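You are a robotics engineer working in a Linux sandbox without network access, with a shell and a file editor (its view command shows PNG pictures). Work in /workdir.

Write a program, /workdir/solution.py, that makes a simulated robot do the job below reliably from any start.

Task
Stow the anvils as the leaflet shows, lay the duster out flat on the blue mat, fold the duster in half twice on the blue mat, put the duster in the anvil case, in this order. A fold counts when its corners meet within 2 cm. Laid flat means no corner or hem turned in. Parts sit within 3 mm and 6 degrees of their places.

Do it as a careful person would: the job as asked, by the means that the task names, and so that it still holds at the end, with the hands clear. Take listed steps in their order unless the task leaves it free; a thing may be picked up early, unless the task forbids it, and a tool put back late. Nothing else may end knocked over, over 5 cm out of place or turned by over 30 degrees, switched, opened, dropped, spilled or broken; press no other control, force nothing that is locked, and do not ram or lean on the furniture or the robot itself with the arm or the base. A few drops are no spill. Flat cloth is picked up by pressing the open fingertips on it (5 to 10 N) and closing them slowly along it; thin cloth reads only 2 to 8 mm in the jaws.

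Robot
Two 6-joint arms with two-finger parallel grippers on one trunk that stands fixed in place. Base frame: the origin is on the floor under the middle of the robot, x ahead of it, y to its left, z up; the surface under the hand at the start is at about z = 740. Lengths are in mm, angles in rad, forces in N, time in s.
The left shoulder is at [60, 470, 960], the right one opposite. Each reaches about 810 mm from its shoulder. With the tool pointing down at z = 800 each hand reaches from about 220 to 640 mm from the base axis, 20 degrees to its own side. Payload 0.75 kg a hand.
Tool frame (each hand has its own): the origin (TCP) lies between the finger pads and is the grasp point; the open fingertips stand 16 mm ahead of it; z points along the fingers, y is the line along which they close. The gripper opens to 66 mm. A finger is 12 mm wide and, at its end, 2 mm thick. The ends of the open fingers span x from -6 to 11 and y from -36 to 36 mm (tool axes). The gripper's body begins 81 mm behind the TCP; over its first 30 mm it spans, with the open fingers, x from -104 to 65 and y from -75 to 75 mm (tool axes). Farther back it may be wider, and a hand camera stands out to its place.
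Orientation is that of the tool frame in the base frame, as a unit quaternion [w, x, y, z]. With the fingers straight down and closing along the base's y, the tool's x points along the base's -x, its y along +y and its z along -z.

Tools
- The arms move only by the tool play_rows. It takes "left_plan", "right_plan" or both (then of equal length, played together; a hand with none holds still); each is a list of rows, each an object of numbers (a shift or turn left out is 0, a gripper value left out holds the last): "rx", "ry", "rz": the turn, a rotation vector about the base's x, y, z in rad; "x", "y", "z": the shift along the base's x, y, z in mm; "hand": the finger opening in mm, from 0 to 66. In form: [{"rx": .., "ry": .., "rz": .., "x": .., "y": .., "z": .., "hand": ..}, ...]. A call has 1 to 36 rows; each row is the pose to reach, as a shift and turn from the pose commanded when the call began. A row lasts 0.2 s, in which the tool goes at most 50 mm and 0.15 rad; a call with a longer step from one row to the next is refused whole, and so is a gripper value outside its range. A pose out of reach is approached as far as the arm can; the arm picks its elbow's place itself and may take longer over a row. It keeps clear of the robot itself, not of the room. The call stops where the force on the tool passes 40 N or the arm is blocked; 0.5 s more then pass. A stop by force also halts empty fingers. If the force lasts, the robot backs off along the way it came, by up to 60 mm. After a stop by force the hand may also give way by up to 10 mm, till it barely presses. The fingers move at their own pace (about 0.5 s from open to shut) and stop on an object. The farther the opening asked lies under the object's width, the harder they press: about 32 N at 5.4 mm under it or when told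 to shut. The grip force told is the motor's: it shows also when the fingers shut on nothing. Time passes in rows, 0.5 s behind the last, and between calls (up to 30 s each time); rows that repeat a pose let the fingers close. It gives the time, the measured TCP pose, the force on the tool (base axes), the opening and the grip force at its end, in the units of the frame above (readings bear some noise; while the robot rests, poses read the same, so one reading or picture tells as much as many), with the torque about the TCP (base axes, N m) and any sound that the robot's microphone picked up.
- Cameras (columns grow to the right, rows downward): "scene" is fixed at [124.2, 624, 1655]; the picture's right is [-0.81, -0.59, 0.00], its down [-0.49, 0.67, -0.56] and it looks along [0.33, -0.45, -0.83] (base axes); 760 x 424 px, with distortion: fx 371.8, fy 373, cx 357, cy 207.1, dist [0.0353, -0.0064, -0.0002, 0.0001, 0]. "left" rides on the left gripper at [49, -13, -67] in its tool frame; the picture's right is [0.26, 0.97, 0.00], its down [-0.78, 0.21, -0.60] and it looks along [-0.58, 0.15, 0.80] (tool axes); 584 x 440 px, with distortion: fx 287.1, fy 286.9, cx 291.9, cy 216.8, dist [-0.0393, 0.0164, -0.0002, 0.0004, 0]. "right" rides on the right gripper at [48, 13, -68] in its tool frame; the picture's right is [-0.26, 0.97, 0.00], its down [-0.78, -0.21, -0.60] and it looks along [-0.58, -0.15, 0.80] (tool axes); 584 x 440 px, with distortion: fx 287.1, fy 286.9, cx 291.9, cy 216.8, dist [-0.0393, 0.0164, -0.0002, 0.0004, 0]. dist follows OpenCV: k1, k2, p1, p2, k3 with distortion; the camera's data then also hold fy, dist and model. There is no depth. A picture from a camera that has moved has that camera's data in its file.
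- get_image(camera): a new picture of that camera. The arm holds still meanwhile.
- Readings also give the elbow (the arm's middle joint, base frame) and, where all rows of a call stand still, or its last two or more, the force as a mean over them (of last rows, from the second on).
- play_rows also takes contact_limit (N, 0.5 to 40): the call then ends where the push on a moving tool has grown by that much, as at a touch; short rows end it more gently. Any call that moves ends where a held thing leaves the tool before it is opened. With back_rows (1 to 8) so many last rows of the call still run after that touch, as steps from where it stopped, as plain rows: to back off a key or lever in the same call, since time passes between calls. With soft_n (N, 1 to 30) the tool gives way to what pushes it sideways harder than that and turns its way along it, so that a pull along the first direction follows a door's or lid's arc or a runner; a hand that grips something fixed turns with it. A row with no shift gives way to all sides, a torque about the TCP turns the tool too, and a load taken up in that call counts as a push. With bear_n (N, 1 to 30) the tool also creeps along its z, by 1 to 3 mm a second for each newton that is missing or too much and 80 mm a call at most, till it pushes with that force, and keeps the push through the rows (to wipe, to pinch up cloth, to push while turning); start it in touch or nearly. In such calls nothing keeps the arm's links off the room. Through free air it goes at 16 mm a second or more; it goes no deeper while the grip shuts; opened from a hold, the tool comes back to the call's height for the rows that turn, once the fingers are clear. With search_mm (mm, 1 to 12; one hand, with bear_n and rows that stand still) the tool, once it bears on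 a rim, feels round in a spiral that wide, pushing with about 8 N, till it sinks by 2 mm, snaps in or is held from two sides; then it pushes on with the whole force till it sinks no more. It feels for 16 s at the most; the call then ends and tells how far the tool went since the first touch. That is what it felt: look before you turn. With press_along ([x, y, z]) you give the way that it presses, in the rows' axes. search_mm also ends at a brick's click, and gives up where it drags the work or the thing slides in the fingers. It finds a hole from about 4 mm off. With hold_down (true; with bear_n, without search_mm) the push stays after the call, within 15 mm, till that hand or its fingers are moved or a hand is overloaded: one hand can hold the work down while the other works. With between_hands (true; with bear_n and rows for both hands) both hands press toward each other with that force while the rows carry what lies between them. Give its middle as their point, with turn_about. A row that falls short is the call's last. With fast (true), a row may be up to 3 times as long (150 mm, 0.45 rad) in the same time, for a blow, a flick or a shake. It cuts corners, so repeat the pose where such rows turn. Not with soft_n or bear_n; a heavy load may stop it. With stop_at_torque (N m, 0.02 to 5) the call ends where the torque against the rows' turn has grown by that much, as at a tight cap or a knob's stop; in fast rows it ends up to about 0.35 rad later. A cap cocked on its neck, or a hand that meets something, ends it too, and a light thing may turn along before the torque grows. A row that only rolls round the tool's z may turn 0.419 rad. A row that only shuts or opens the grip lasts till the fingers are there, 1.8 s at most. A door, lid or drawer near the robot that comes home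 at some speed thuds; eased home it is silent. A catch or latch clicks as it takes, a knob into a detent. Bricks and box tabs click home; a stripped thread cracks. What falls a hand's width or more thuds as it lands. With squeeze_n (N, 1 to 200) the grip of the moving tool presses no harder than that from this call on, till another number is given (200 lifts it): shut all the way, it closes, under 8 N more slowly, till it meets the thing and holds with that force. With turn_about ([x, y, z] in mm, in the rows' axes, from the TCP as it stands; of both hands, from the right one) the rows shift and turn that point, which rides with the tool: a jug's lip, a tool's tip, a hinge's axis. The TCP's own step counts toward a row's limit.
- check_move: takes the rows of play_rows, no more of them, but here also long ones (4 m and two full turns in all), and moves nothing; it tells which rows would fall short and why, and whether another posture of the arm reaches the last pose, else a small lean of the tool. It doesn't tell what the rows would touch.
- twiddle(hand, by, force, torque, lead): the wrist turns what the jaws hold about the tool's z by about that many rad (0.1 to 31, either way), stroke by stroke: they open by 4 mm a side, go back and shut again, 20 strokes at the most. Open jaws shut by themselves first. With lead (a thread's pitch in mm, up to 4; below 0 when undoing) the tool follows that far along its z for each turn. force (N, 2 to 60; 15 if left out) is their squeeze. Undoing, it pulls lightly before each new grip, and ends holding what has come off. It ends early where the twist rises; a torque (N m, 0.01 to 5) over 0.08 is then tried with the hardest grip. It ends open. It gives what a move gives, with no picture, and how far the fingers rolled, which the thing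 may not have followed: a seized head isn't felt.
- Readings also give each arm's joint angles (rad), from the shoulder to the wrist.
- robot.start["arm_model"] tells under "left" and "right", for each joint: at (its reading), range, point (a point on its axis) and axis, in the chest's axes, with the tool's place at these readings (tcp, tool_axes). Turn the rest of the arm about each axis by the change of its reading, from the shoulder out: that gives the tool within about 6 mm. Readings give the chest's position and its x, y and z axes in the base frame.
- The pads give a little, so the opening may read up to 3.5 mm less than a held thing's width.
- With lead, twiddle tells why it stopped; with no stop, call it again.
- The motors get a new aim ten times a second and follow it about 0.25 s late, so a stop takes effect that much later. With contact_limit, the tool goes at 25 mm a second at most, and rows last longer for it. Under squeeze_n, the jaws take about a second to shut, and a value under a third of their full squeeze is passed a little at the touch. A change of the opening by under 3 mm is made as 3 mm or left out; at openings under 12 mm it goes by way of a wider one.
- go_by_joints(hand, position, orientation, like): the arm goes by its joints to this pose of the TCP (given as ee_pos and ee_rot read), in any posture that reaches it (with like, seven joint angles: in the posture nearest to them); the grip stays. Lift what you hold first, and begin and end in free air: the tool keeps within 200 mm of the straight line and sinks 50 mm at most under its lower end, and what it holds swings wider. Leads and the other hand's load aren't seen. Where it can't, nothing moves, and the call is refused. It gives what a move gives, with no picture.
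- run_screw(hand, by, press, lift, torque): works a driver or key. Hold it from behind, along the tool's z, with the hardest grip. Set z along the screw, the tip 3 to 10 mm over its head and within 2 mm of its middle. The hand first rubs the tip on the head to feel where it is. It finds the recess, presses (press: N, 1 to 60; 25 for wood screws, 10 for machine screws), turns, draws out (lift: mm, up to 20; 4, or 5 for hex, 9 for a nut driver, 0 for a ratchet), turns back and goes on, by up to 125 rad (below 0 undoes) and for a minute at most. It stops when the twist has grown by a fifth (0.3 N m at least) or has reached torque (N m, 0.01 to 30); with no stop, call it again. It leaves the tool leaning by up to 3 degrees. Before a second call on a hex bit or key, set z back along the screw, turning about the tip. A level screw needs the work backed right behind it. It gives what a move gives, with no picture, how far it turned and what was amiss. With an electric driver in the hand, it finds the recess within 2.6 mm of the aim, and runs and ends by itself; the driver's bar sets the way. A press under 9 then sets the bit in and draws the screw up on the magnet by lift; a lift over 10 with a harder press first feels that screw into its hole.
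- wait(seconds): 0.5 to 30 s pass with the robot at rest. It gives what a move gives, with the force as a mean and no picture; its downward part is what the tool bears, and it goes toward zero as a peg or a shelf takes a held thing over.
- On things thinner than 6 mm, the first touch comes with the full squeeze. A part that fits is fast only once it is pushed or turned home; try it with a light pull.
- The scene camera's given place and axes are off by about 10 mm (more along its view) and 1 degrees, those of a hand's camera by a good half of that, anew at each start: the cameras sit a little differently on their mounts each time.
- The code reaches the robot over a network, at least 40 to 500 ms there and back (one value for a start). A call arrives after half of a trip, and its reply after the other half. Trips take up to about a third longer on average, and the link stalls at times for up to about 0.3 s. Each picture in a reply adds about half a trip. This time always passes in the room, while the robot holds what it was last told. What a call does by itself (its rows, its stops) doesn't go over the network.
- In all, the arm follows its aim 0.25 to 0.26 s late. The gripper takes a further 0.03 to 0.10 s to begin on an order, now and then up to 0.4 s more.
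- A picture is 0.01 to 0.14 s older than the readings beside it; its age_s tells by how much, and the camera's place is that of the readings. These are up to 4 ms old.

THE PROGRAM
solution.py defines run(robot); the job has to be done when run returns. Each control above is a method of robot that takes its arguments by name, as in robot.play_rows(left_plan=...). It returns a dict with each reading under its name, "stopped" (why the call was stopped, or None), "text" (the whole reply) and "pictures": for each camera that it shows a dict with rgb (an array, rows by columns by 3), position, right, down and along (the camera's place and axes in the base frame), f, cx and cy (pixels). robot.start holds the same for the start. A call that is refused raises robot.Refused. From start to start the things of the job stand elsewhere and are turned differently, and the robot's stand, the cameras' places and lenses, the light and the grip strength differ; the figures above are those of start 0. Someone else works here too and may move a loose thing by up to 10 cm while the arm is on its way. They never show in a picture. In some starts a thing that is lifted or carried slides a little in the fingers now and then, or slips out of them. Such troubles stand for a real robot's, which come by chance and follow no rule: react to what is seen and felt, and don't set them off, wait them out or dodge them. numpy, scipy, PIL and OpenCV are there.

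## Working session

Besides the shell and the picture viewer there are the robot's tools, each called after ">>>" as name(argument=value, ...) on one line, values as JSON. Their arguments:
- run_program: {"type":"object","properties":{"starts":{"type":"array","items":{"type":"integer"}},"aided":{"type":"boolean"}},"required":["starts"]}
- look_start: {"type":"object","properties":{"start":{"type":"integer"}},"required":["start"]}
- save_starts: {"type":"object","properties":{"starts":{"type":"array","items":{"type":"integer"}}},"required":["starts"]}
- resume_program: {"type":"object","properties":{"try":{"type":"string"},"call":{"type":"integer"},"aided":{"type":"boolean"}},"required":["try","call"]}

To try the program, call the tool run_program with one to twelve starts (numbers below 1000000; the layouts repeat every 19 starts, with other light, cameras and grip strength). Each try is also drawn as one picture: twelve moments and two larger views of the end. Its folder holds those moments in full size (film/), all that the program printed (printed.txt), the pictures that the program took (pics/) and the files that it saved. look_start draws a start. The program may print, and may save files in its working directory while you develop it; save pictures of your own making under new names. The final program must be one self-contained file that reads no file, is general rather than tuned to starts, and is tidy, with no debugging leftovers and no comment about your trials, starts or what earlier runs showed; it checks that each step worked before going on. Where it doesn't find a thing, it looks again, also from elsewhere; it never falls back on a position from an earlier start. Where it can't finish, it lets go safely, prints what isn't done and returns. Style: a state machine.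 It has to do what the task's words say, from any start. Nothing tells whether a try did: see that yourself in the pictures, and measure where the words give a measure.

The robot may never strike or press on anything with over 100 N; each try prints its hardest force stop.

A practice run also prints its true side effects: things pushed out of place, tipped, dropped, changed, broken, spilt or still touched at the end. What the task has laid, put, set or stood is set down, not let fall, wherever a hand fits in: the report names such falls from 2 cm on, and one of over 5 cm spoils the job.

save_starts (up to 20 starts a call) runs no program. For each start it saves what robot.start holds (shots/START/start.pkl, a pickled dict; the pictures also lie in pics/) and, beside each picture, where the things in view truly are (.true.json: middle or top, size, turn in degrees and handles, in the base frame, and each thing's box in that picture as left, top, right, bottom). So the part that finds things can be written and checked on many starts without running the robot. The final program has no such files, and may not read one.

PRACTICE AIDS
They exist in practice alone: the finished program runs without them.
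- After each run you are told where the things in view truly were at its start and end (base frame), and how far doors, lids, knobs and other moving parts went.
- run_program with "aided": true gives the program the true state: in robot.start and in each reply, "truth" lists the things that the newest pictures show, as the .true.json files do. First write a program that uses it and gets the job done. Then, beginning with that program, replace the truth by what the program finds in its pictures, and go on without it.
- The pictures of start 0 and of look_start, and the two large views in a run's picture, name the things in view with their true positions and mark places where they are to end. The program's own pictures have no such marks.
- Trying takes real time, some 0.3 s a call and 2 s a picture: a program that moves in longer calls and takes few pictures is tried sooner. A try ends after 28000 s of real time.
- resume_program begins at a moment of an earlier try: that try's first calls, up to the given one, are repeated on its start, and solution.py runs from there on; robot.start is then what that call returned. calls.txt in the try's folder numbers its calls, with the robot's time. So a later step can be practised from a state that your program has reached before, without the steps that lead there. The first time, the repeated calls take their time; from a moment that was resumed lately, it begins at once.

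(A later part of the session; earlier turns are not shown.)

View /workdir/tmp/a.png

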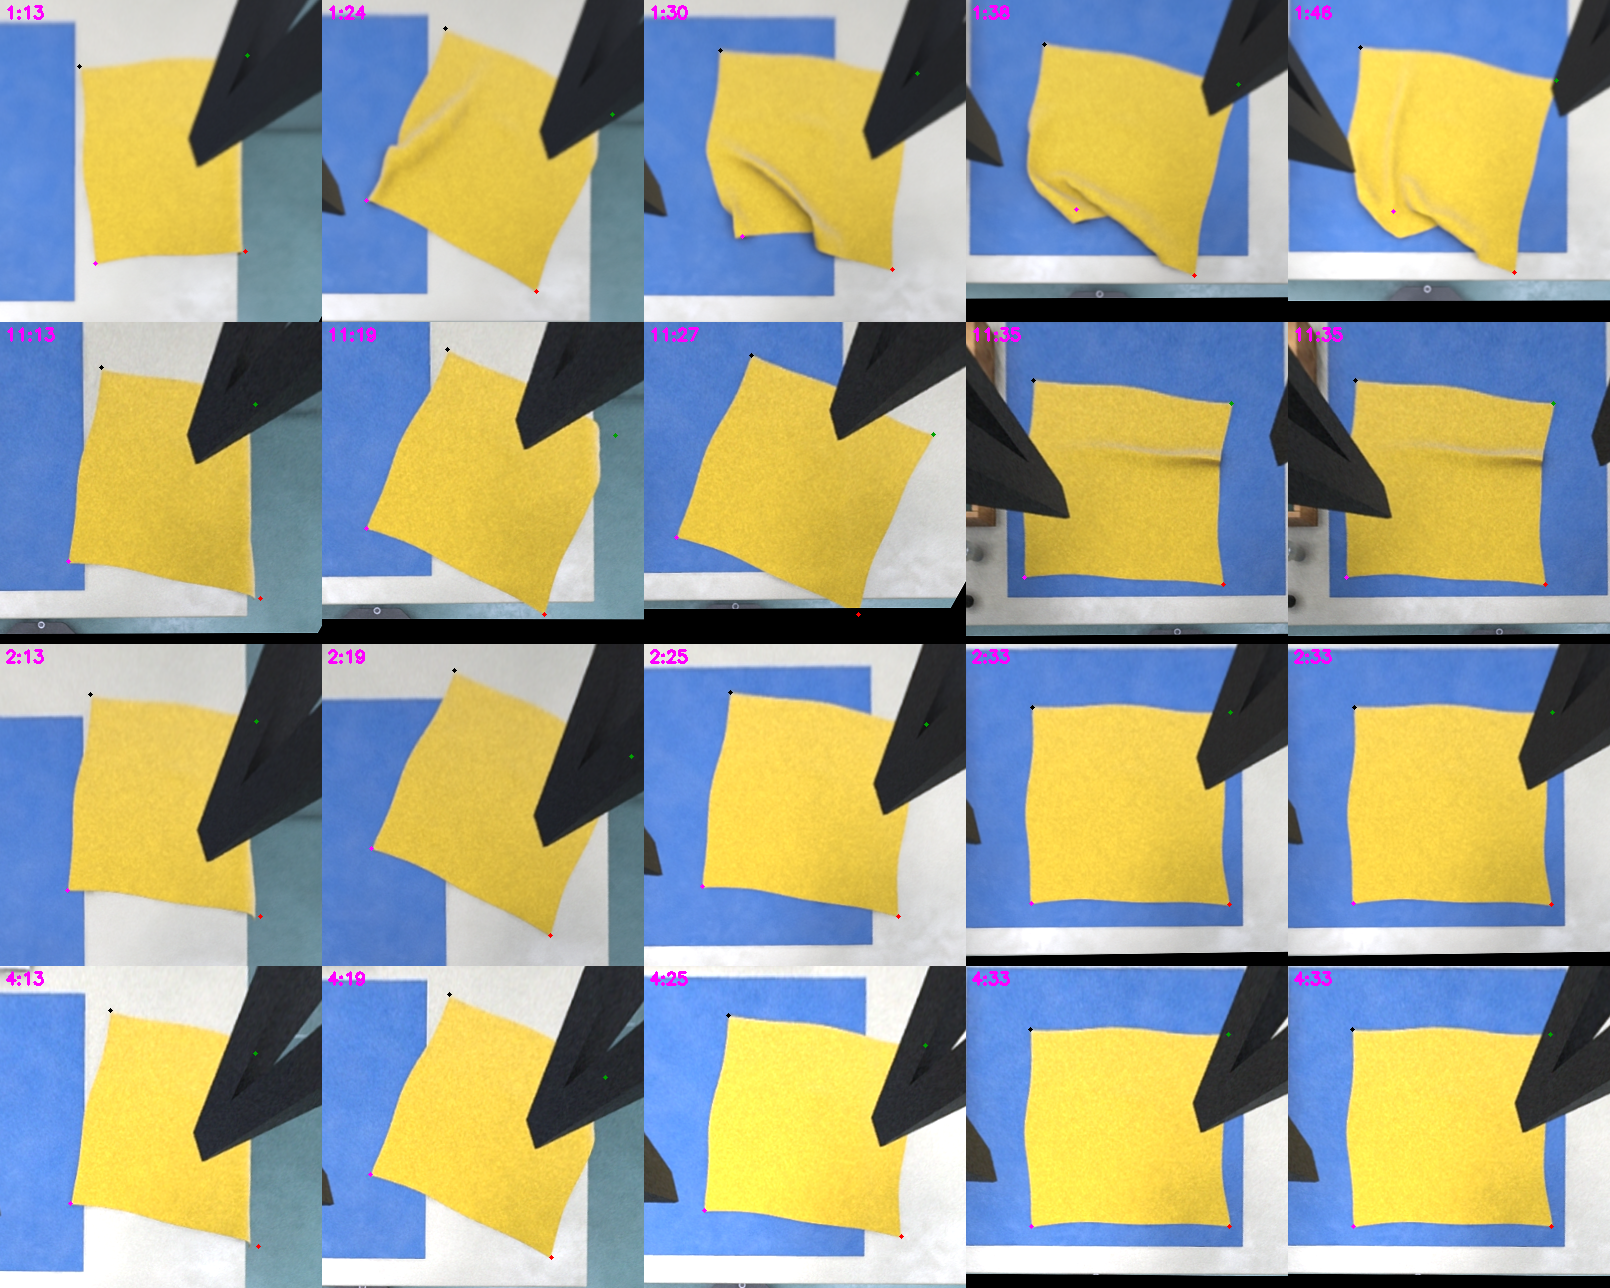

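```bash
cd /workdir && ls && wc -l src/* dev/*.py && cat src/10_head.py src/20_view.py src/25_outline.py
```

```text
crop.py
dev
last.py
mk.sh
pics
runs
shots
show.py
solution.py
src
start0
tmp
top.py
tr.sh
zoom.py
   124 src/10_head.py
   239 src/20_view.py
    36 src/25_outline.py
   276 src/30_arm.py
   159 src/40_rig.py
    37 dev/base0.py
    30 dev/c0.py
    91 dev/c2.py
    44 dev/c3.py
    20 dev/c4.py
    64 dev/c5.py
    41 dev/c6.py
    46 dev/c7.py
   133 dev/cl.py
    20 dev/e1.py
    36 dev/e10.py
    43 dev/e11.py
    35 dev/e12.py
    12 dev/e13.py
     5 dev/e14.py
     4 dev/e15.py
     5 dev/e16.py
    25 dev/e17.py
     5 dev/e18.py
    33 dev/e2.py
    30 dev/e3.py
    27 dev/e4.py
    16 dev/e5.py
    31 dev/e6.py
    32 dev/e7.py
    16 dev/e8.py
    47 dev/e9.py
    36 dev/kin.py
    72 dev/rec.py
     6 dev/res.py
    13 dev/setup.py
    40 dev/util.py
  1929 total
"""Stow four anvils in their case, lay the duster flat, fold it twice and put it in the case.

The job is a state machine (class Job). Under it lie:
  View         one picture of a hand camera, with its colours sorted into classes
  Arm          kinematics of one arm, with its errors, sag and friction
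  Calibration  a Kalman filter for the arms' errors and the places of mat and case
  Rig          moving and looking
Lengths are in mm, angles in rad, forces in N; places are in the base frame.
"""

import cv2
import numpy as np
from scipy import ndimage
from scipy.spatial.distance import cdist
from scipy.spatial.transform import Rotation

SIDES = ("left", "right")
DEG = np.pi / 180
UP = np.array([0.0, 0.0, 1.0])

# The gripper, in its tool frame.
OPEN = 66.0
TIP = np.array([4.0, 0.0, 16.0])
GRIPPER_BOXES = (
    ((-35, -54, -135), (35, 54, -78)),
    ((-104, -22, -135), (-35, 22, -96)),
    ((33, -28, -92), (65, 28, -60)),
    ((-30, -30, -215), (30, 30, -135)),
)
PLATFORM = ((-300, -700, 0), (200, 700, 830))

# The bench and the things on it. The case's own x runs from its front wall to its holes.
BENCH = 740.0
MAT_HALF = 200.0
MAT_TOP = BENCH + 2.0
CASE_BACK, CASE_HALF = 138.0, 104.0
CASE_WALL = 8.0
BLOCK_FRONT = 58.0
BLOCK_TOP = BENCH + 40.0
WALL_TOP = BENCH + 36.0
FELT_TOP = BENCH + 8.0
HOLE_X, HOLE_RADIUS = 100.0, 9.8
HOLE_Y = {"flat": 75.0, "vee": 22.0, "ball": -28.0, "spot": -76.0}

# Colour classes of a picture, as bits.
PALE, BLUE, WOOD, FELT, YELLOW, DARK, LIT = 1, 2, 4, 8, 16, 32, 64


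class GiveUp(Exception):
    """The job can't be finished."""


# ---------------------------------------------------------------- geometry


def turn(vector):
    """The rotation matrix of a rotation vector."""
    return cv2.Rodrigues(np.asarray(vector, float))[0]


def turn_of(matrix):
    """The rotation vector of a rotation matrix."""
    return Rotation.from_matrix(matrix).as_rotvec()


def unit(vector):
    return vector / (np.linalg.norm(vector, axis=-1, keepdims=True) + 1e-12)


def length(vector):
    return np.linalg.norm(vector, axis=-1)


def heading(vector):
    return float(np.arctan2(vector[1], vector[0]))


def toward(angle):
    return np.array([np.cos(angle), np.sin(angle), 0.0])


def wrap(angle, period=2 * np.pi):
    return (angle + period / 2) % period - period / 2


def at_height(point, z):
    return np.array([point[0], point[1], z], float)


def tool_axes(yaw, tilt=0.0, roll=0.0):
    """Fingers down, swung out by tilt toward the heading yaw, then rolled about themselves."""
    down = np.diag([-1.0, 1.0, -1.0])
    return turn(UP * yaw) @ turn([0, -tilt, 0]) @ down @ turn([0, 0, roll])


def between(start, end, share):
    """The pose at a share of the way from one pose to another."""
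    axes = turn(turn_of(end[1] @ start[1].T) * share) @ start[1]
    return start[0] + (end[0] - start[0]) * share, axes


def rows_between(start, end, shift, angle):
    """How many rows of at most this shift and angle lead from one pose to another."""
    return max(length(end[0] - start[0]) / shift, length(turn_of(end[1] @ start[1].T)) / angle)


def box_points(low, high, step=18.0):
    spans = [np.linspace(*ends, 2 + int((ends[1] - ends[0]) / step)) for ends in zip(low, high)]
    return np.reshape(np.meshgrid(*spans), (3, -1)).T


def box_distance(points, low, high):
    return length(points - np.clip(points, low, high))


def to_base(place, points):
    """Points of a thing's own frame in the base frame; place is its x, y and yaw."""
    return np.asarray(points, float) @ turn(UP * place[2]).T + at_height(place, 0)


def to_own(place, points):
    return (np.asarray(points, float) - at_height(place, 0)) @ turn(UP * place[2])


# ---------------------------------------------------------------- pictures


def sample(image, pixels, mode=cv2.INTER_LINEAR):
    """An image's values at a two-dimensional array of pixels."""
    pixels = np.clip(pixels, -999, 2999).astype(np.float32)
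    return cv2.remap(image, pixels[..., 0], pixels[..., 1], mode)


def weights(misses, spread):
    """Least-squares weights that fade for outliers and allow for neighbours that err alike."""
    return 0.25 / spread**2 / (1 + (misses / (1.8 * spread)) ** 2) ** 2


class Edges:
    """Points on a model's edges, with the colour classes on their left and right."""

    def __init__(self):
        self.points = np.zeros((0, 3))
        self.ways = np.zeros((0, 3))
        self.inner = np.zeros(0, np.uint8)
        self.outer = np.zeros(0, np.uint8)

    def add(self, points, ways, inner, outer):
        self.points = np.vstack([self.points, points])
        self.ways = np.vstack([self.ways, np.broadcast_to(ways, points.shape)])
        self.inner = np.r_[self.inner, np.full(len(points), inner, np.uint8)]
        self.outer = np.r_[self.outer, np.full(len(points), outer, np.uint8)]

    def add_line(self, start, end, inner, outer, step=8.0, margin=4.0):
        start, end = np.asarray(start, float), np.asarray(end, float)
        way = unit(end - start)
        count = int(length(end - start) / step)
        self.add(np.linspace(start + way * margin, end - way * margin, count), way, inner, outer)


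class View:
    """An undistorted picture, its colours taken relative to the bench top's, and its camera."""

    def __init__(self, picture, white=None):
        self.focal = np.array([picture["f"], picture.get("fy", picture["f"])])
        self.centre = np.array([picture["cx"], picture["cy"]])
        self.size = np.array(picture["rgb"].shape[1::-1])
        lens = np.vstack([np.c_[np.diag(self.focal), self.centre], [0, 0, 1]])
        maps = cv2.initUndistortRectifyMap(
            lens, np.array(picture.get("dist", np.zeros(5))), None, lens, self.size, cv2.CV_32FC1
        )
        rgb = cv2.remap(picture["rgb"], *maps, cv2.INTER_LINEAR, borderMode=cv2.BORDER_REPLICATE)
        self.place = np.array(picture["position"], float)
        self.axes = turn(turn_of(np.c_[picture["right"], picture["down"], picture["along"]]))
        self.pixels = np.dstack(np.meshgrid(*map(np.arange, self.size))).astype(float)
        self.fingers = np.zeros(rgb.shape[:2], bool)
        self.tool = None

        sharp = rgb.astype(np.float32) + 4
        soft = cv2.GaussianBlur(sharp, (0, 0), 1.0)
        self.white = self.bench_colour(soft) if white is None else white
        self.colour = sharp / self.white
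        soft /= self.white
        self.red = red = np.log(soft[..., 0] / soft[..., 1])
        self.blue = blue = np.log(soft[..., 2] / soft[..., 1])
        self.light = light = soft.max(axis=2)
        self.classes = np.zeros(light.shape, np.uint8)
        for bit, mask in (
            (PALE, (abs(red) < 0.1) & (abs(blue) < 0.16) & (light > 0.45)),
            (BLUE, (red < -0.2) & (blue > 0.26) & (light > 0.35)),
            (WOOD, (red > 0.14) & (blue < -0.12) & (blue > -2.2 * red) & (light > 0.15)),
            (FELT, (red < -0.11) & (blue < 0.15) & (blue > -0.25) & (light > 0.15) & (light < 0.8)),
            (YELLOW, (blue < -0.3) & (blue < -2.4 * red) & (red > -0.1) & (light > 0.35)),
            (DARK, light < 0.36),
            (LIT, light >= 0.36),
        ):
            self.classes[mask] |= bit

    def bench_colour(self, rgb):
        """The colour of the palest large surface where the bench is."""
        ground = self.ground(self.pixels, BENCH)
        near = (length(ground - at_height(self.place, BENCH)) < 450) & (ground[..., 0] < 700)
        colours = rgb[near] if near.sum() > 5000 else rgb.reshape(-1, 3)
        paleness = colours.min(axis=1)
        return np.median(colours[paleness > 0.8 * np.percentile(paleness, 97)], axis=0)

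    def has(self, bits):
        return (self.classes & bits) > 0

    def project(self, points):
        own = (np.asarray(points, float) - self.place) @ self.axes
        pixels = own[..., :2] / np.maximum(own[..., 2:], 1.0) * self.focal + self.centre
        return np.where(own[..., 2:] > 15, pixels, -999.0)

    def ground(self, pixels, z):
        """Where the rays through pixels meet the level z."""
        flat = (np.asarray(pixels, float) - self.centre) / self.focal
        rays = flat @ self.axes[:, :2].T + self.axes[:, 2]
        return self.place + rays * (z - self.place[2]) / np.minimum(rays[..., 2:], -1e-3)

    def shows(self, pixels, margin=4):
        """Which pixels lie in the picture and off the fingers."""
        inside = ((pixels > margin) & (pixels < self.size - 1 - margin)).all(axis=-1)
        column, row = np.moveaxis(np.clip(pixels, 0, self.size - 1).round().astype(int), -1, 0)
        return inside & ~self.fingers[row, column]

    def slopes(self, points, normals):
        """How far each point's pixel goes along its normal for a shift of the point."""
        own = (points - self.place) @ self.axes
        scaled = normals * self.focal / own[:, 2:]
        return np.c_[scaled, -(scaled * own[:, :2]).sum(axis=1) / own[:, 2]] @ self.axes.T

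    def find(self, edges, reach):
        """Seek the edges across their way: which were found, their pixels and their normals."""
        pixels = self.project(edges.points)
        along = unit(self.project(edges.points + edges.ways) - pixels)
        normals = np.c_[-along[:, 1], along[:, 0]]
        steps = np.arange(-reach - 4, reach + 5)
        lines = pixels[:, None] + normals[:, None] * steps[:, None]
        classes = sample(self.classes, lines, cv2.INTER_NEAREST)
        colours = sample(self.colour, lines)

        def beside(values, by):
            return values[:, 4 + by : len(steps) - 4 + by]

        inner = beside(classes, -3) & edges.inner[:, None] > 0
        if reach <= 8:
            shade = beside(colours, -3)[..., 0] < 0.62 * beside(colours, 3)[..., 0]
            inner |= (edges.inner == 0)[:, None] & shade
        outer = classes & edges.outer[:, None] > 0
        change = unit(beside(colours, 3) - beside(colours, -3))
        steepness = ((beside(colours, 1) - beside(colours, -1)) * change).sum(axis=2)
        fits = inner & beside(outer, 3) & beside(outer, 4) & self.shows(beside(lines, 0))
        steepness[~fits] = 0
        best = steepness.argmax(axis=1)
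        each = np.arange(len(best))
        window = colours[each[:, None], best[:, None] + np.arange(1, 8)]
        rise = np.maximum(np.diff((window * change[each, best][:, None]).sum(axis=2)), 0) ** 2
        shift = best - reach + rise @ np.arange(-2.5, 3) / (rise.sum(axis=1) + 1e-9)
        found = steepness[each, best] > 0.02
        return found, (pixels + normals * shift[:, None])[found], normals[found]

    def misses(self, points, pixels, normals):
        """Misses of found edges, their slopes by the points and by the camera's shift and turn."""
        slopes = self.slopes(points, normals)
        misses = ((pixels - self.project(points)) * normals).sum(axis=1)
        return misses, slopes, -np.c_[slopes, np.cross(points - self.place, slopes)]


def finger_edges(gap):
    """The outline of the fingers as their camera sees it, in the tool frame."""
    edges = Edges()
    for sign in (-1, 1):
        for line in (
            [(-17.0, 4.25, -30.0), (-1.0, 0.0, 16.0)],
            [(-1.0, 0.0, 16.0), (9.0, 0.0, 15.9)],
            [(8.8, 2.0, 16.0), (16.3, 16.9, -20.0)],
        ):
            ends = ((np.array(line) + [0, gap / 2, 0]) * [1, sign, 1])[::-sign]
            edges.add_line(*ends, DARK, LIT, step=1.5, margin=2.0)
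    return edges


def finger_mask(view, gap):
    """The pixels that the fingers hide."""
    corners = np.array(
        [(-1, 0, 16), (9, 0, 16), (9, 2, 16), (-1, 2, 16), (-38, 10, -90), (19.5, 23, -35),
         (19.5, 4.7, -35), (-38, 45, -90), (12, 45, -60)], float
    )  # fmt: skip
    place, axes = view.tool
    mask = np.zeros(view.light.shape, np.uint8)
    for sign in (-1, 1):
        pixels = view.project(((corners + [0, gap / 2, 0]) * [1, sign, 1]) @ axes.T + place)
        pixels = pixels[pixels[:, 0] != -999]
        cv2.fillConvexPoly(mask, cv2.convexHull(pixels.round().astype(np.int32)), 1)
    return cv2.dilate(mask, np.ones((9, 9), np.uint8)) > 0


def sides_of(front, back, half):
    corners = [(front, -half), (back, -half), (back, half), (front, half)]
    return list(zip(corners, corners[1:] + corners[:1]))


def faces(side, eye):
    """Whether a rectangle's side turns its outside to the eye."""
    (x0, y0), (x1, y1) = side
    return (y1 - y0) * (eye[0] - x0) > (x1 - x0) * (eye[1] - y0)


def mat_edges(eye):
    """The mat's outline as seen from the eye, both in the mat's frame."""
    edges = Edges()
    for side in sides_of(-MAT_HALF, MAT_HALF, MAT_HALF):
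        z = BENCH if faces(side, eye) else MAT_TOP
        edges.add_line((*side[0], z), (*side[1], z), BLUE, PALE)
    return edges


def case_edges(eye, holes):
    """The outlines of the case, its felt and its empty holes, in the case's frame."""
    edges = Edges()
    tray = sides_of(-CASE_BACK, BLOCK_FRONT, CASE_HALF)
    block = sides_of(BLOCK_FRONT, CASE_BACK, CASE_HALF)
    for sides, top in ((tray[:1] + tray[2:], WALL_TOP), (block[:3], BLOCK_TOP)):
        for side in sides:
            z = BENCH if faces(side, eye) else top
            edges.add_line((*side[0], z), (*side[1], z), WOOD, PALE | BLUE)
    rim = sides_of(CASE_WALL - CASE_BACK, BLOCK_FRONT, CASE_HALF - CASE_WALL)
    felt = sides_of(CASE_WALL - CASE_BACK + 1.3, BLOCK_FRONT - 2.4, CASE_HALF - CASE_WALL - 1.2)
    for side, low, top in zip(rim, felt, (WALL_TOP, BLOCK_TOP, WALL_TOP, WALL_TOP)):
        side, z = (side, top) if faces(side, eye) else (low, FELT_TOP)
        edges.add_line((*side[0], z), (*side[1], z), FELT, WOOD)
    ring = np.array([toward(angle) for angle in np.arange(20) * np.pi / 10])
    for name in holes:
        centre = (HOLE_X, HOLE_Y[name], BLOCK_TOP - 1)
        edges.add(centre + ring * HOLE_RADIUS, np.cross(UP, ring), 0, WOOD)
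    return edges


def locate(views, parts):
    """The rough x, y and yaw of a thing made of coloured boxes, and how well it matches.

    Each part is a colour class, a height and the box's front, back and half width.
    """
    cell = 6.0
    grid = np.dstack(np.meshgrid(np.arange(-600, 600, cell), np.arange(-600, 600, cell), [0.0]))
    best = (0.0, None)
    for yaw in np.arange(-30, 31, 5) * DEG:
        ground = to_base((450, 100, yaw), grid)
        score = (ground[..., 0] > 300) * (1 - 0.15 * abs(yaw))
        for bit, z, front, back, half in parts:
            votes = np.zeros(grid.shape[:2], np.float32)
            for view in views:
                seen = sample(view.classes, view.project(ground + UP * z), cv2.INTER_NEAREST)
                votes += 1.0 * (seen & bit > 0) - 1.0 * (seen & ((PALE | BLUE | WOOD) & ~bit) > 0)
            box = (round((back - front) / cell), round(2 * half / cell))
            votes = np.roll(cv2.blur(votes, box), -round((front + back) / 2 / cell), axis=1)
            score *= np.maximum(votes, 0) ** (1 / len(parts))
        if score.max() > best[0]:
            best = (score.max(), np.r_[ground.reshape(-1, 3)[score.argmax(), :2], yaw])
    return best[1], best[0]


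class Outline:
    """The duster's outline on a level surface, as one picture shows it."""

    def __init__(self, view, z):
        ground = view.ground(view.pixels, z)
        close = (ground[..., 0] > 120) & (ground[..., 0] < 800) & (abs(ground[..., 1] + 150) < 700)
        mask = ndimage.binary_opening(view.has(YELLOW) & close & ~view.fingers)
        loops = cv2.findContours(mask.astype(np.uint8), cv2.RETR_EXTERNAL, cv2.CHAIN_APPROX_NONE)[0]
        sizes = [cv2.contourArea(loop) for loop in loops]
        loops = [loop[:, 0] for loop, size in zip(loops, sizes) if size > max(300, max(sizes) / 5)]
        pixels = np.vstack([np.zeros((0, 2)), *loops])
        self.eye = view.place
        self.points = view.ground(pixels, z)
        around = [view.shows(pixels + 3 * toward(angle)[:2], 1) for angle in np.arange(4) * np.pi / 2]
        self.seen = np.all(around, axis=0)
        self.area = sum(cv2.contourArea(np.float32(view.ground(loop, z)[:, :2])) for loop in loops)

    def corner(self, angle):
        """The point that lies farthest toward a heading, or None if it may be hidden."""
        if not self.area:
            return None
        out = self.points @ toward(angle)
        tip = out > out.max() - 1.5
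        point = self.points[tip].mean(axis=0)
        rounding = 1.0 + length(point - self.eye) / 200
        return point + rounding * toward(angle) if self.seen[tip].all() else None

    def yaw(self):
        box = cv2.minAreaRect(np.float32(self.points[:, :2]))
        return wrap(box[2] * DEG, np.pi / 2)

    def corners(self):
        """The far left, near left, near right and far right corner."""
        return [self.corner(self.yaw() + (45 + 90 * index) * DEG) for index in range(4)]
```

```bash
cd /workdir && cat src/30_arm.py src/40_rig.py
```

```text
# ---------------------------------------------------------------- the arms


class Arm:
    """One arm's kinematics, as read and as it truly is."""

    JOINTS = [0, 1, 3, 4, 5, 6]
    # From the shoulder to the wrist with the elbow still bent, and from there to the fingertips.
    REACH, HAND = 588.0, 215.7
    # Spread of the errors: joint zeros, tool shift and turn, base shift and turn, two links.
    SPREAD = np.r_[
        0.01, 0.01, 0.01, 0.045, 0.045, 0.05, [1.0] * 3, [0.005] * 3,
        6.0, 4.0, 4.0, 0.006, 0.008, 0.01, 0.8, 0.8,
    ]  # fmt: skip
    # How far each joint gives under gravity (rad per N m), and how far friction makes it trail.
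    SAG = np.array([0.0, 2.75, 2.5, 25.0, 8.0, 0.0]) * 1e-3
    DRAG = np.array([3.0, 2.7, 8.0, 3.0, 3.5, 3.0]) * 1e-3
    DRAG_BY_LOAD = np.array([0.0, 1.67, 0.0, 0.0, 0.0, 0.0]) * 1e-3

    def __init__(self, side, start, errors):
        model = start["arm_model"][side]
        chest = np.round(start["chest position"])
        self.side = side
        self.sign = 1 if side == "left" else -1
        self.errors = errors
        self.zero = np.array(model["at"])[self.JOINTS]
        self.limits = np.array(model["range"])[self.JOINTS]
        self.pivots = np.array(model["point"])[self.JOINTS] + chest
        self.axles = unit(np.array(model["axis"])[self.JOINTS])
        self.tcp = np.array(model["tcp"]) + chest
        self.tool = turn(turn_of(np.array(model["tool_axes"]).T))
        self.shoulder = self.pivots[1]
        self.read(start)
        self.lose_aim()

    def read(self, reply):
        self.joints = np.array(reply[self.side + "_joint angles"])[self.JOINTS]
        self.force = np.array(reply[self.side + "_force"])
        self.gap = reply[self.side + "_finger_gap"]

    def lose_aim(self):
        """Take the measured pose for the commanded one, as the robot does after a stop."""
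        self.goal = self.joints.copy()
        self.way = np.zeros(6)
        self.trim = np.zeros(6)
        self.press = 0.0
        self.aim = self.chain(self.joints)[:2]
        self.aim_known = False

    def chain(self, joints):
        """The tool's place and axes and each joint's pivot and axle, without errors."""
        axes, shift, pivots, axles = np.eye(3), np.zeros(3), [], []
        for pivot, axle, angle in zip(self.pivots, self.axles, joints - self.zero):
            pivots.append(axes @ pivot + shift)
            axles.append(axes @ axle)
            axes = axes @ turn(axle * angle)
            shift = pivots[-1] - axes @ pivot
        return axes @ self.tcp + shift, axes @ self.tool, np.array(pivots), np.array(axles)

    def true_chain(self, joints):
        errors = self.errors
        place, axes, pivots, axles = self.chain(joints + errors[:6])
        links = unit(pivots[[2, 4]] - pivots[[1, 2]])
        place = place + errors[18:20] @ links + axes @ errors[6:9]
        lean = turn(errors[15:18])
        shift = self.shoulder + errors[12:15] - lean @ self.shoulder
        axes = lean @ axes @ turn(errors[9:12])
        return lean @ place + shift, axes, pivots @ lean.T + shift, axles @ lean.T

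    def pose(self, joints=None):
        """Where the tool truly is, at the present or at given readings."""
        return self.true_chain(self.joints if joints is None else joints)[:2]

    def tip(self):
        place, axes = self.pose()
        return place + axes @ TIP

    def body(self, joints, gap):
        """The centres and radii of balls that stand for the gripper and the arm."""
        place, axes, pivots, _ = self.true_chain(joints)
        own = [box_points(*box) for box in GRIPPER_BOXES]
        for sign in (-1, 1):
            tip = TIP + (0, sign * gap / 2, 0)
            own += [np.linspace(tip, (x, sign * (gap / 2 + 42), -78), 8) for x in (-36, 15)]
        gripper = np.vstack(own) @ axes.T + place
        links = np.linspace(pivots[[1, 2]], pivots[[2, 4]], 12).reshape(-1, 3)[6:]
        return np.vstack([gripper, links]), np.repeat([0.0, 36.0], [len(gripper), len(links)])

    def error_slopes(self, point):
        """How each error shifts a point that rides on the tool, and turns the tool."""
        place, axes, pivots, axles = self.true_chain(self.joints)

        def about(ways, centre):
            return np.c_[np.cross(ways, point - centre), ways]

        def along(ways):
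            return np.c_[ways, np.zeros_like(ways)]

        links = unit(pivots[[2, 4]] - pivots[[1, 2]])
        return np.vstack(
            [about(axles, pivots), along(axes.T), about(axes.T, place), along(np.eye(3)),
             about(np.eye(3), self.shoulder), along(links)]
        ).T  # fmt: skip

    def bearing(self, point):
        return heading(np.asarray(point)[:2] - self.shoulder[:2])

    def distance(self, point):
        return length(np.asarray(point)[:2] - self.shoulder[:2])

    def spare(self, point, axes):
        """How much reach is left with the fingertips at a point; a low wrist reaches less far."""
        wrist = point - self.HAND * axes[:, 2] - self.shoulder - self.errors[12:15]
        return self.REACH + 0.3 * min(wrist[2], 0) - length(wrist)

    def tip_pose(self, point, axes):
        """The tool's pose with its fingertips at a point, leaning out as far as the reach needs."""
        swing = unit(np.cross(axes[:, 2], point - self.shoulder))
        leans = np.linspace(0, 54 * DEG, 10)
        spares = [self.spare(point, turn(swing * lean) @ axes) for lean in leans]
        axes = turn(swing * np.interp(0, np.maximum.accumulate(spares), leans)) @ axes
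        return point + UP * 5 * abs(axes[2, 0]) - axes @ TIP, axes

    def solve(self, place, axes, seed=None):
        """The readings at which the tool truly has this pose, or None if it is out of reach."""
        if seed is None:
            swing = self.bearing(place)
            roll = wrap(heading(np.cross(axes[:, 1], UP)) - swing)
            sign = self.axles[0, 2]
            seed = [sign * swing, 0.4, 1.5, 0.0, 1.1, -sign * roll]
        joints = np.array(seed, float)
        for _ in range(40):
            here, now, pivots, axles = self.true_chain(joints)
            miss = np.r_[place - here, 250 * turn_of(axes @ now.T)]
            if length(miss) < 0.03:
                return joints
            slopes = np.c_[np.cross(axles, here - pivots), 250 * axles]
            step = np.linalg.solve(slopes @ slopes.T + 20 * np.eye(6), slopes @ miss)
            joints += step * min(1.0, 0.35 / abs(step).max())
            joints = np.clip(joints, self.limits[:, 0] + 0.03, self.limits[:, 1] - 0.03)
        return None

    @staticmethod
    def at_ease(joints):
        """Whether a posture keeps clear of the stretched elbow and the straight wrist."""
        return joints is not None and joints[2] > 0.55 and joints[4] > 0.25 and abs(joints[3]) < 2.2

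    def gravity(self, joints, support=0.0):
        """The torque on each joint, in N m, of the arm's weight and a support under the tips."""
        place, axes, pivots, axles = self.chain(joints)
        centres = np.array(
            [pivots[1], 0.3 * pivots[1] + 0.7 * pivots[2], pivots[2:4].mean(axis=0),
             pivots[3:5].mean(axis=0), pivots[4:6].mean(axis=0), place - axes @ [12, 0, 105]]
        )  # fmt: skip
        pull = -9.81e-3 * np.array([0.0, 0.8, 0.33, 0.41, 0.12, 0.6])
        levers = np.array([pull[j:] @ (centres[j:] - pivots[j]) for j in range(6)])
        levers += 1e-3 * support * (place + axes @ TIP - pivots)
        return (np.cross(levers, UP) * axles).sum(axis=1)

    def command(self, joints):
        """Make these readings the goal; the pose to command leads it by sag and friction."""
        self.way = np.clip(self.way + (joints - self.goal) / 0.001, -1, 1)
        self.goal = joints
        load = self.gravity(joints, self.press)
        lead = (self.DRAG + self.DRAG_BY_LOAD * abs(load)) * self.way - self.SAG * load
        return self.chain(joints + lead + self.trim)[:2]


class Calibration:
    """Learns the arms' errors and the places of mat and case from the edges in each picture."""

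    def __init__(self, start):
        size = len(Arm.SPREAD)
        self.state = np.zeros(2 * size + 6)
        self.part = {"left": slice(0, size), "right": slice(size, 2 * size)}
        self.part.update(mat=slice(2 * size, 2 * size + 3), case=slice(2 * size + 3, None))
        self.spread = np.diag(np.r_[Arm.SPREAD, Arm.SPREAD, np.ones(6)] ** 2)
        self.arms = {side: Arm(side, start, self.state[self.part[side]]) for side in SIDES}
        self.mat = self.state[self.part["mat"]]
        self.case = self.state[self.part["case"]]
        self.empty_holes = list(HOLE_Y)
        self.mounts = {}

    def set_place(self, name, place):
        """Begin anew with a rough place of the mat or the case."""
        part = self.part[name]
        self.state[part] = place
        self.spread[part, :] = self.spread[:, part] = 0
        self.spread[part, part] = np.diag([20.0, 20.0, 0.06]) ** 2

    def fit_mount(self, side, view):
        """Find how the camera sits on its gripper, from the open fingers in its picture."""
        arm = self.arms[side]
        tcp, axes = arm.chain(arm.joints)[:2]
        told = view.place, view.axes
        place = view.place = axes.T @ (view.place - tcp)
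        axes = view.axes = axes.T @ view.axes
        prior = np.diag(np.r_[[5.0] * 3, [0.007] * 3] ** -2.0)
        edges = finger_edges(arm.gap)
        for reach, spread in ((60, 20), (25, 6), (10, 2), (4, 0.8), (3, 0.5)):
            found, pixels, normals = view.find(edges, reach)
            for _ in range(5):
                misses, _, slopes = view.misses(edges.points[found], pixels, normals)
                weighted = slopes.T * weights(misses, spread)
                off = np.r_[view.place - place, turn_of(view.axes @ axes.T)]
                step = np.linalg.solve(weighted @ slopes + prior, weighted @ misses - prior @ off)
                view.place, view.axes = view.place + step[:3], turn(step[3:]) @ view.axes
        share = (abs(misses) < 0.7).sum() / len(found)
        if side not in self.mounts or share > self.mounts[side][2]:
            self.mounts[side] = (view.place, view.axes, share)
        view.place, view.axes = told

    def set_camera(self, side, view, slack=np.zeros(6)):
        """Give a view its camera's and its tool's true pose."""
        offset, mount, _ = self.mounts[side]
        place, axes = self.arms[side].pose()
        view.place = place + axes @ offset + slack[:3]
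        axes = turn(slack[3:]) @ axes
        view.axes = axes @ mount
        view.tool = (view.place - axes @ offset, axes)

    def landmarks(self, view):
        """The edges of mat and case in the base frame, by the name of the thing."""
        for name, place in (("mat", self.mat), ("case", self.case)):
            eye = to_own(place, view.place)
            edges = mat_edges(eye) if name == "mat" else case_edges(eye, self.empty_holes)
            own = edges.points
            edges.points, edges.ways = to_base(place, own), to_base((0, 0, place[2]), edges.ways)
            yield name, own, edges

    def update(self, side, view):
        """Fit the state to a picture, coarse to fine; returns how many edge points match."""
        arm, size = self.arms[side], len(self.state)
        self.set_camera(side, view)
        view.fingers |= finger_mask(view, arm.gap)
        before = np.r_[self.state, np.zeros(6)]
        spread = np.diag(np.r_[np.zeros(size), [0.5] * 3, [0.0015] * 3] ** 2)
        spread[:size, :size] = self.spread
        spread[self.part[side], self.part[side]] += np.diag(0.01 * Arm.SPREAD) ** 2
        prior = np.linalg.inv(spread)
        slack = np.zeros(6)
        for reach, blur in ((50, 14), (25, 5), (8, 2), (4, 0.8), (3, 0.6)):
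            matches = []
            for name, own, edges in self.landmarks(view):
                found, pixels, normals = view.find(edges, reach)
                matches.append((self.part[name], own[found], pixels, normals))
            for _ in range(4):
                rows, misses = [], []
                by_errors = arm.error_slopes(view.place)
                for part, own, pixels, normals in matches:
                    place = self.state[part]
                    points = to_base(place, own)
                    miss, by_point, by_camera = view.misses(points, pixels, normals)
                    row = np.zeros((len(miss), size))
                    row[:, self.part[side]] = by_camera @ by_errors
                    swing = np.cross(points - at_height(place, 0), by_point)[:, 2]
                    row[:, part] = np.c_[by_point[:, :2], swing]
                    rows.append(np.c_[row, by_camera])
                    misses.append(miss)
                rows, misses = np.vstack(rows), np.concatenate(misses)
                weighted = rows.T * weights(misses, blur)
                sureness = weighted @ rows + prior
                off = np.r_[self.state, slack] - before
                step = np.linalg.solve(sureness, weighted @ misses - prior @ off)
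                self.state += step[:size]
                slack += step[size:]
                self.set_camera(side, view, slack)
        matched = int((abs(misses) < 1.0).sum())
        if matched >= 25:
            self.spread = np.linalg.inv(sureness)[:size, :size]
        else:
            self.state[:] = before[:size]
            self.set_camera(side, view)
        return matched


class Rig:
    """Moves the hands to true poses and takes calibrated pictures."""

    def __init__(self, robot):
        self.robot = robot
        self.calibration = Calibration(robot.start)
        self.arms = self.calibration.arms
        self.white = {}

    def picture(self, camera):
        view = View(self.robot.get_image(camera=camera)["pictures"][camera], self.white.get(camera))
        self.white[camera] = view.white
        return view

    def look(self, arm):
        view = self.picture(arm.side)
        view.matched = self.calibration.update(arm.side, view)
        return view

    def take(self, reply):
        for arm in self.arms.values():
            arm.read(reply)
        return reply

    def wait(self, seconds):
        self.take(self.robot.wait(seconds=seconds))

    def play(self, paths, gaps=None, **options):
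        """Play equally long lists of joint readings, by arm; returns whether they ran through."""
        steps, last = [], {arm: arm.aim for arm in paths}
        for index, readings in enumerate(zip(*paths.values())):
            aims = {arm: arm.command(joints) for arm, joints in zip(paths, readings)}
            parts = 1 + int(max(rows_between(last[arm], aims[arm], 48, 0.145) for arm in paths))
            for share in np.arange(1, parts + 1) / parts:
                poses = {arm: between(last[arm], aims[arm], share) for arm in paths}
                steps.append((poses, gaps[index] if np.ndim(gaps) else gaps))
            last = aims
        for first in range(0, len(steps), 36):
            plans = {arm.side + "_plan": [] for arm in paths}
            for poses, gap in steps[first : first + 36]:
                for arm, (place, axes) in poses.items():
                    change = np.r_[place - arm.aim[0], turn_of(axes @ arm.aim[1].T)]
                    row = dict(zip(("x", "y", "z", "rx", "ry", "rz"), change.tolist()))
                    if gap is not None:
                        row["hand"] = float(gap)
                    plans[arm.side + "_plan"].append(row)
            reply = self.take(self.robot.play_rows(**plans, **options))
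            if reply["stopped"] or "out of reach" in reply["text"]:
                for arm in paths:
                    arm.lose_aim()
                return False
            for arm in paths:
                arm.aim = poses[arm]
        return True

    @staticmethod
    def shares(rows):
        """How much of a move is done after each row: steady, then easing to a stop."""
        steps = np.r_[np.ones(max(0, int(np.ceil(rows - 1.0)))), 0.65, 0.3, 0.1]
        return np.cumsum(steps) / steps.sum()

    def swing(self, goals, gap=None):
        """Go to joint readings, by arm, with all joints turning evenly."""
        rows = 0.0
        for arm, joints in goals.items():
            poses = [arm.pose(stage) for stage in np.linspace(arm.goal, joints, 9)]
            rows = max(rows, *(8 * rows_between(*pair, 38, 0.12) for pair in zip(poses, poses[1:])))
        shares = np.r_[0.3 / max(rows, 1.0) * 0.6, self.shares(rows)]
        paths = {arm: arm.goal + np.outer(shares, goals[arm] - arm.goal) for arm in goals}
        return self.play(paths, gap)

    def clearance(self, plan):
        """How near the arms come to each other on a list of swings, at each of their stages."""
        now, gaps = {arm: arm.goal for arm in self.arms.values()}, []
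        for goals in plan:
            for stage in zip(*(np.linspace(now[arm], goals.get(arm, now[arm]), 12) for arm in now)):
                (left, radii), (right, others) = (arm.body(at, 50) for arm, at in zip(now, stage))
                gaps.append((cdist(left, right) - radii[:, None] - others).min())
            now.update(goals)
        return gaps

    def rest(self, arm):
        """The readings at which an arm is out of the other's way."""
        point = np.array([320.0, 300 * arm.sign, 1030.0])
        return arm.solve(*arm.tip_pose(point, tool_axes(-0.6 * arm.sign)))

    def go(self, goals, gap=None):
        """Swing to readings, by arm, in an order that keeps the arms clear of each other."""
        plans = [[goals]]
        for aside in (False, True):
            for first, second in (self.arms.values(), reversed(self.arms.values())):
                turns = [{arm: goals[arm]} for arm in (first, second) if arm in goals]
                plans.append([{second: self.rest(second)}] * aside + turns)
        for plan in plans:
            gaps = self.clearance(plan)
            if gaps[-1] > 8 and min(gaps) > min(30, gaps[0] - 4, gaps[-1] - 4):
                break
        else:
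            raise GiveUp("the arms are in each other's way")
        for step in plan:
            self.swing(step, gap)
        for arm, joints in goals.items():
            if not arm.aim_known:
                self.take_aim(arm, joints)

    def line(self, goals, gap=None, step=20.0, **options):
        """Go straight to true poses, by arm, by at most step a row."""
        starts = {arm: arm.pose(arm.goal) for arm in goals}
        shares = self.shares(max(rows_between(starts[arm], goals[arm], step, 0.08) for arm in goals))
        poses = {arm: [between(starts[arm], goals[arm], share) for share in shares] for arm in goals}
        return self.follow(poses, gap, **options)

    def follow(self, poses, gaps=None, **options):
        """Play equally long lists of true poses, by arm."""
        paths = {}
        for arm in poses:
            path = [arm.goal]
            for pose in poses[arm]:
                path.append(arm.solve(*pose, seed=path[-1]))
                if path[-1] is None:
                    raise GiveUp(f"a pose is out of the {arm.side} arm's reach")
            paths[arm] = path[1:]
        return self.play(paths, gaps, **options)

    def settle(self, goals, within=1.5, tries=2):
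        """Work off what the joints still lack of true poses close by."""
        for _ in range(tries):
            paths = {}
            for arm, (place, axes) in goals.items():
                joints = arm.solve(place, axes, seed=arm.goal)
                if joints is None or length(arm.pose()[0] - place) < within:
                    continue
                arm.trim += 0.6 * np.clip(arm.goal - arm.joints, -0.02, 0.02)
                lack = joints - arm.joints
                arm.way = np.where(abs(lack) > 0.001, np.sign(lack), arm.way)
                arm.goal = joints
                paths[arm] = [joints]
            if not paths or not self.play(paths):
                break

    def grip(self, arms, gaps, **options):
        """Move only the fingers, one opening a row."""
        return self.play({arm: [arm.goal] * len(gaps) for arm in arms}, gaps, **options)

    def take_aim(self, arm, joints):
        """Go to readings in free air by an absolute command, so that the command is known."""
        arm.trim[:] = 0
        place, axes = arm.command(joints)
        reply = self.robot.go_by_joints(
            hand=arm.side,
            position=place.tolist(),
            orientation=np.roll(Rotation.from_matrix(axes).as_quat(), 1).tolist(),
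            like=np.insert(joints, 2, 0.0).tolist(),
        )
        arm.aim, arm.aim_known = (place, axes), True
        if self.take(reply)["stopped"]:
            arm.lose_aim()
```

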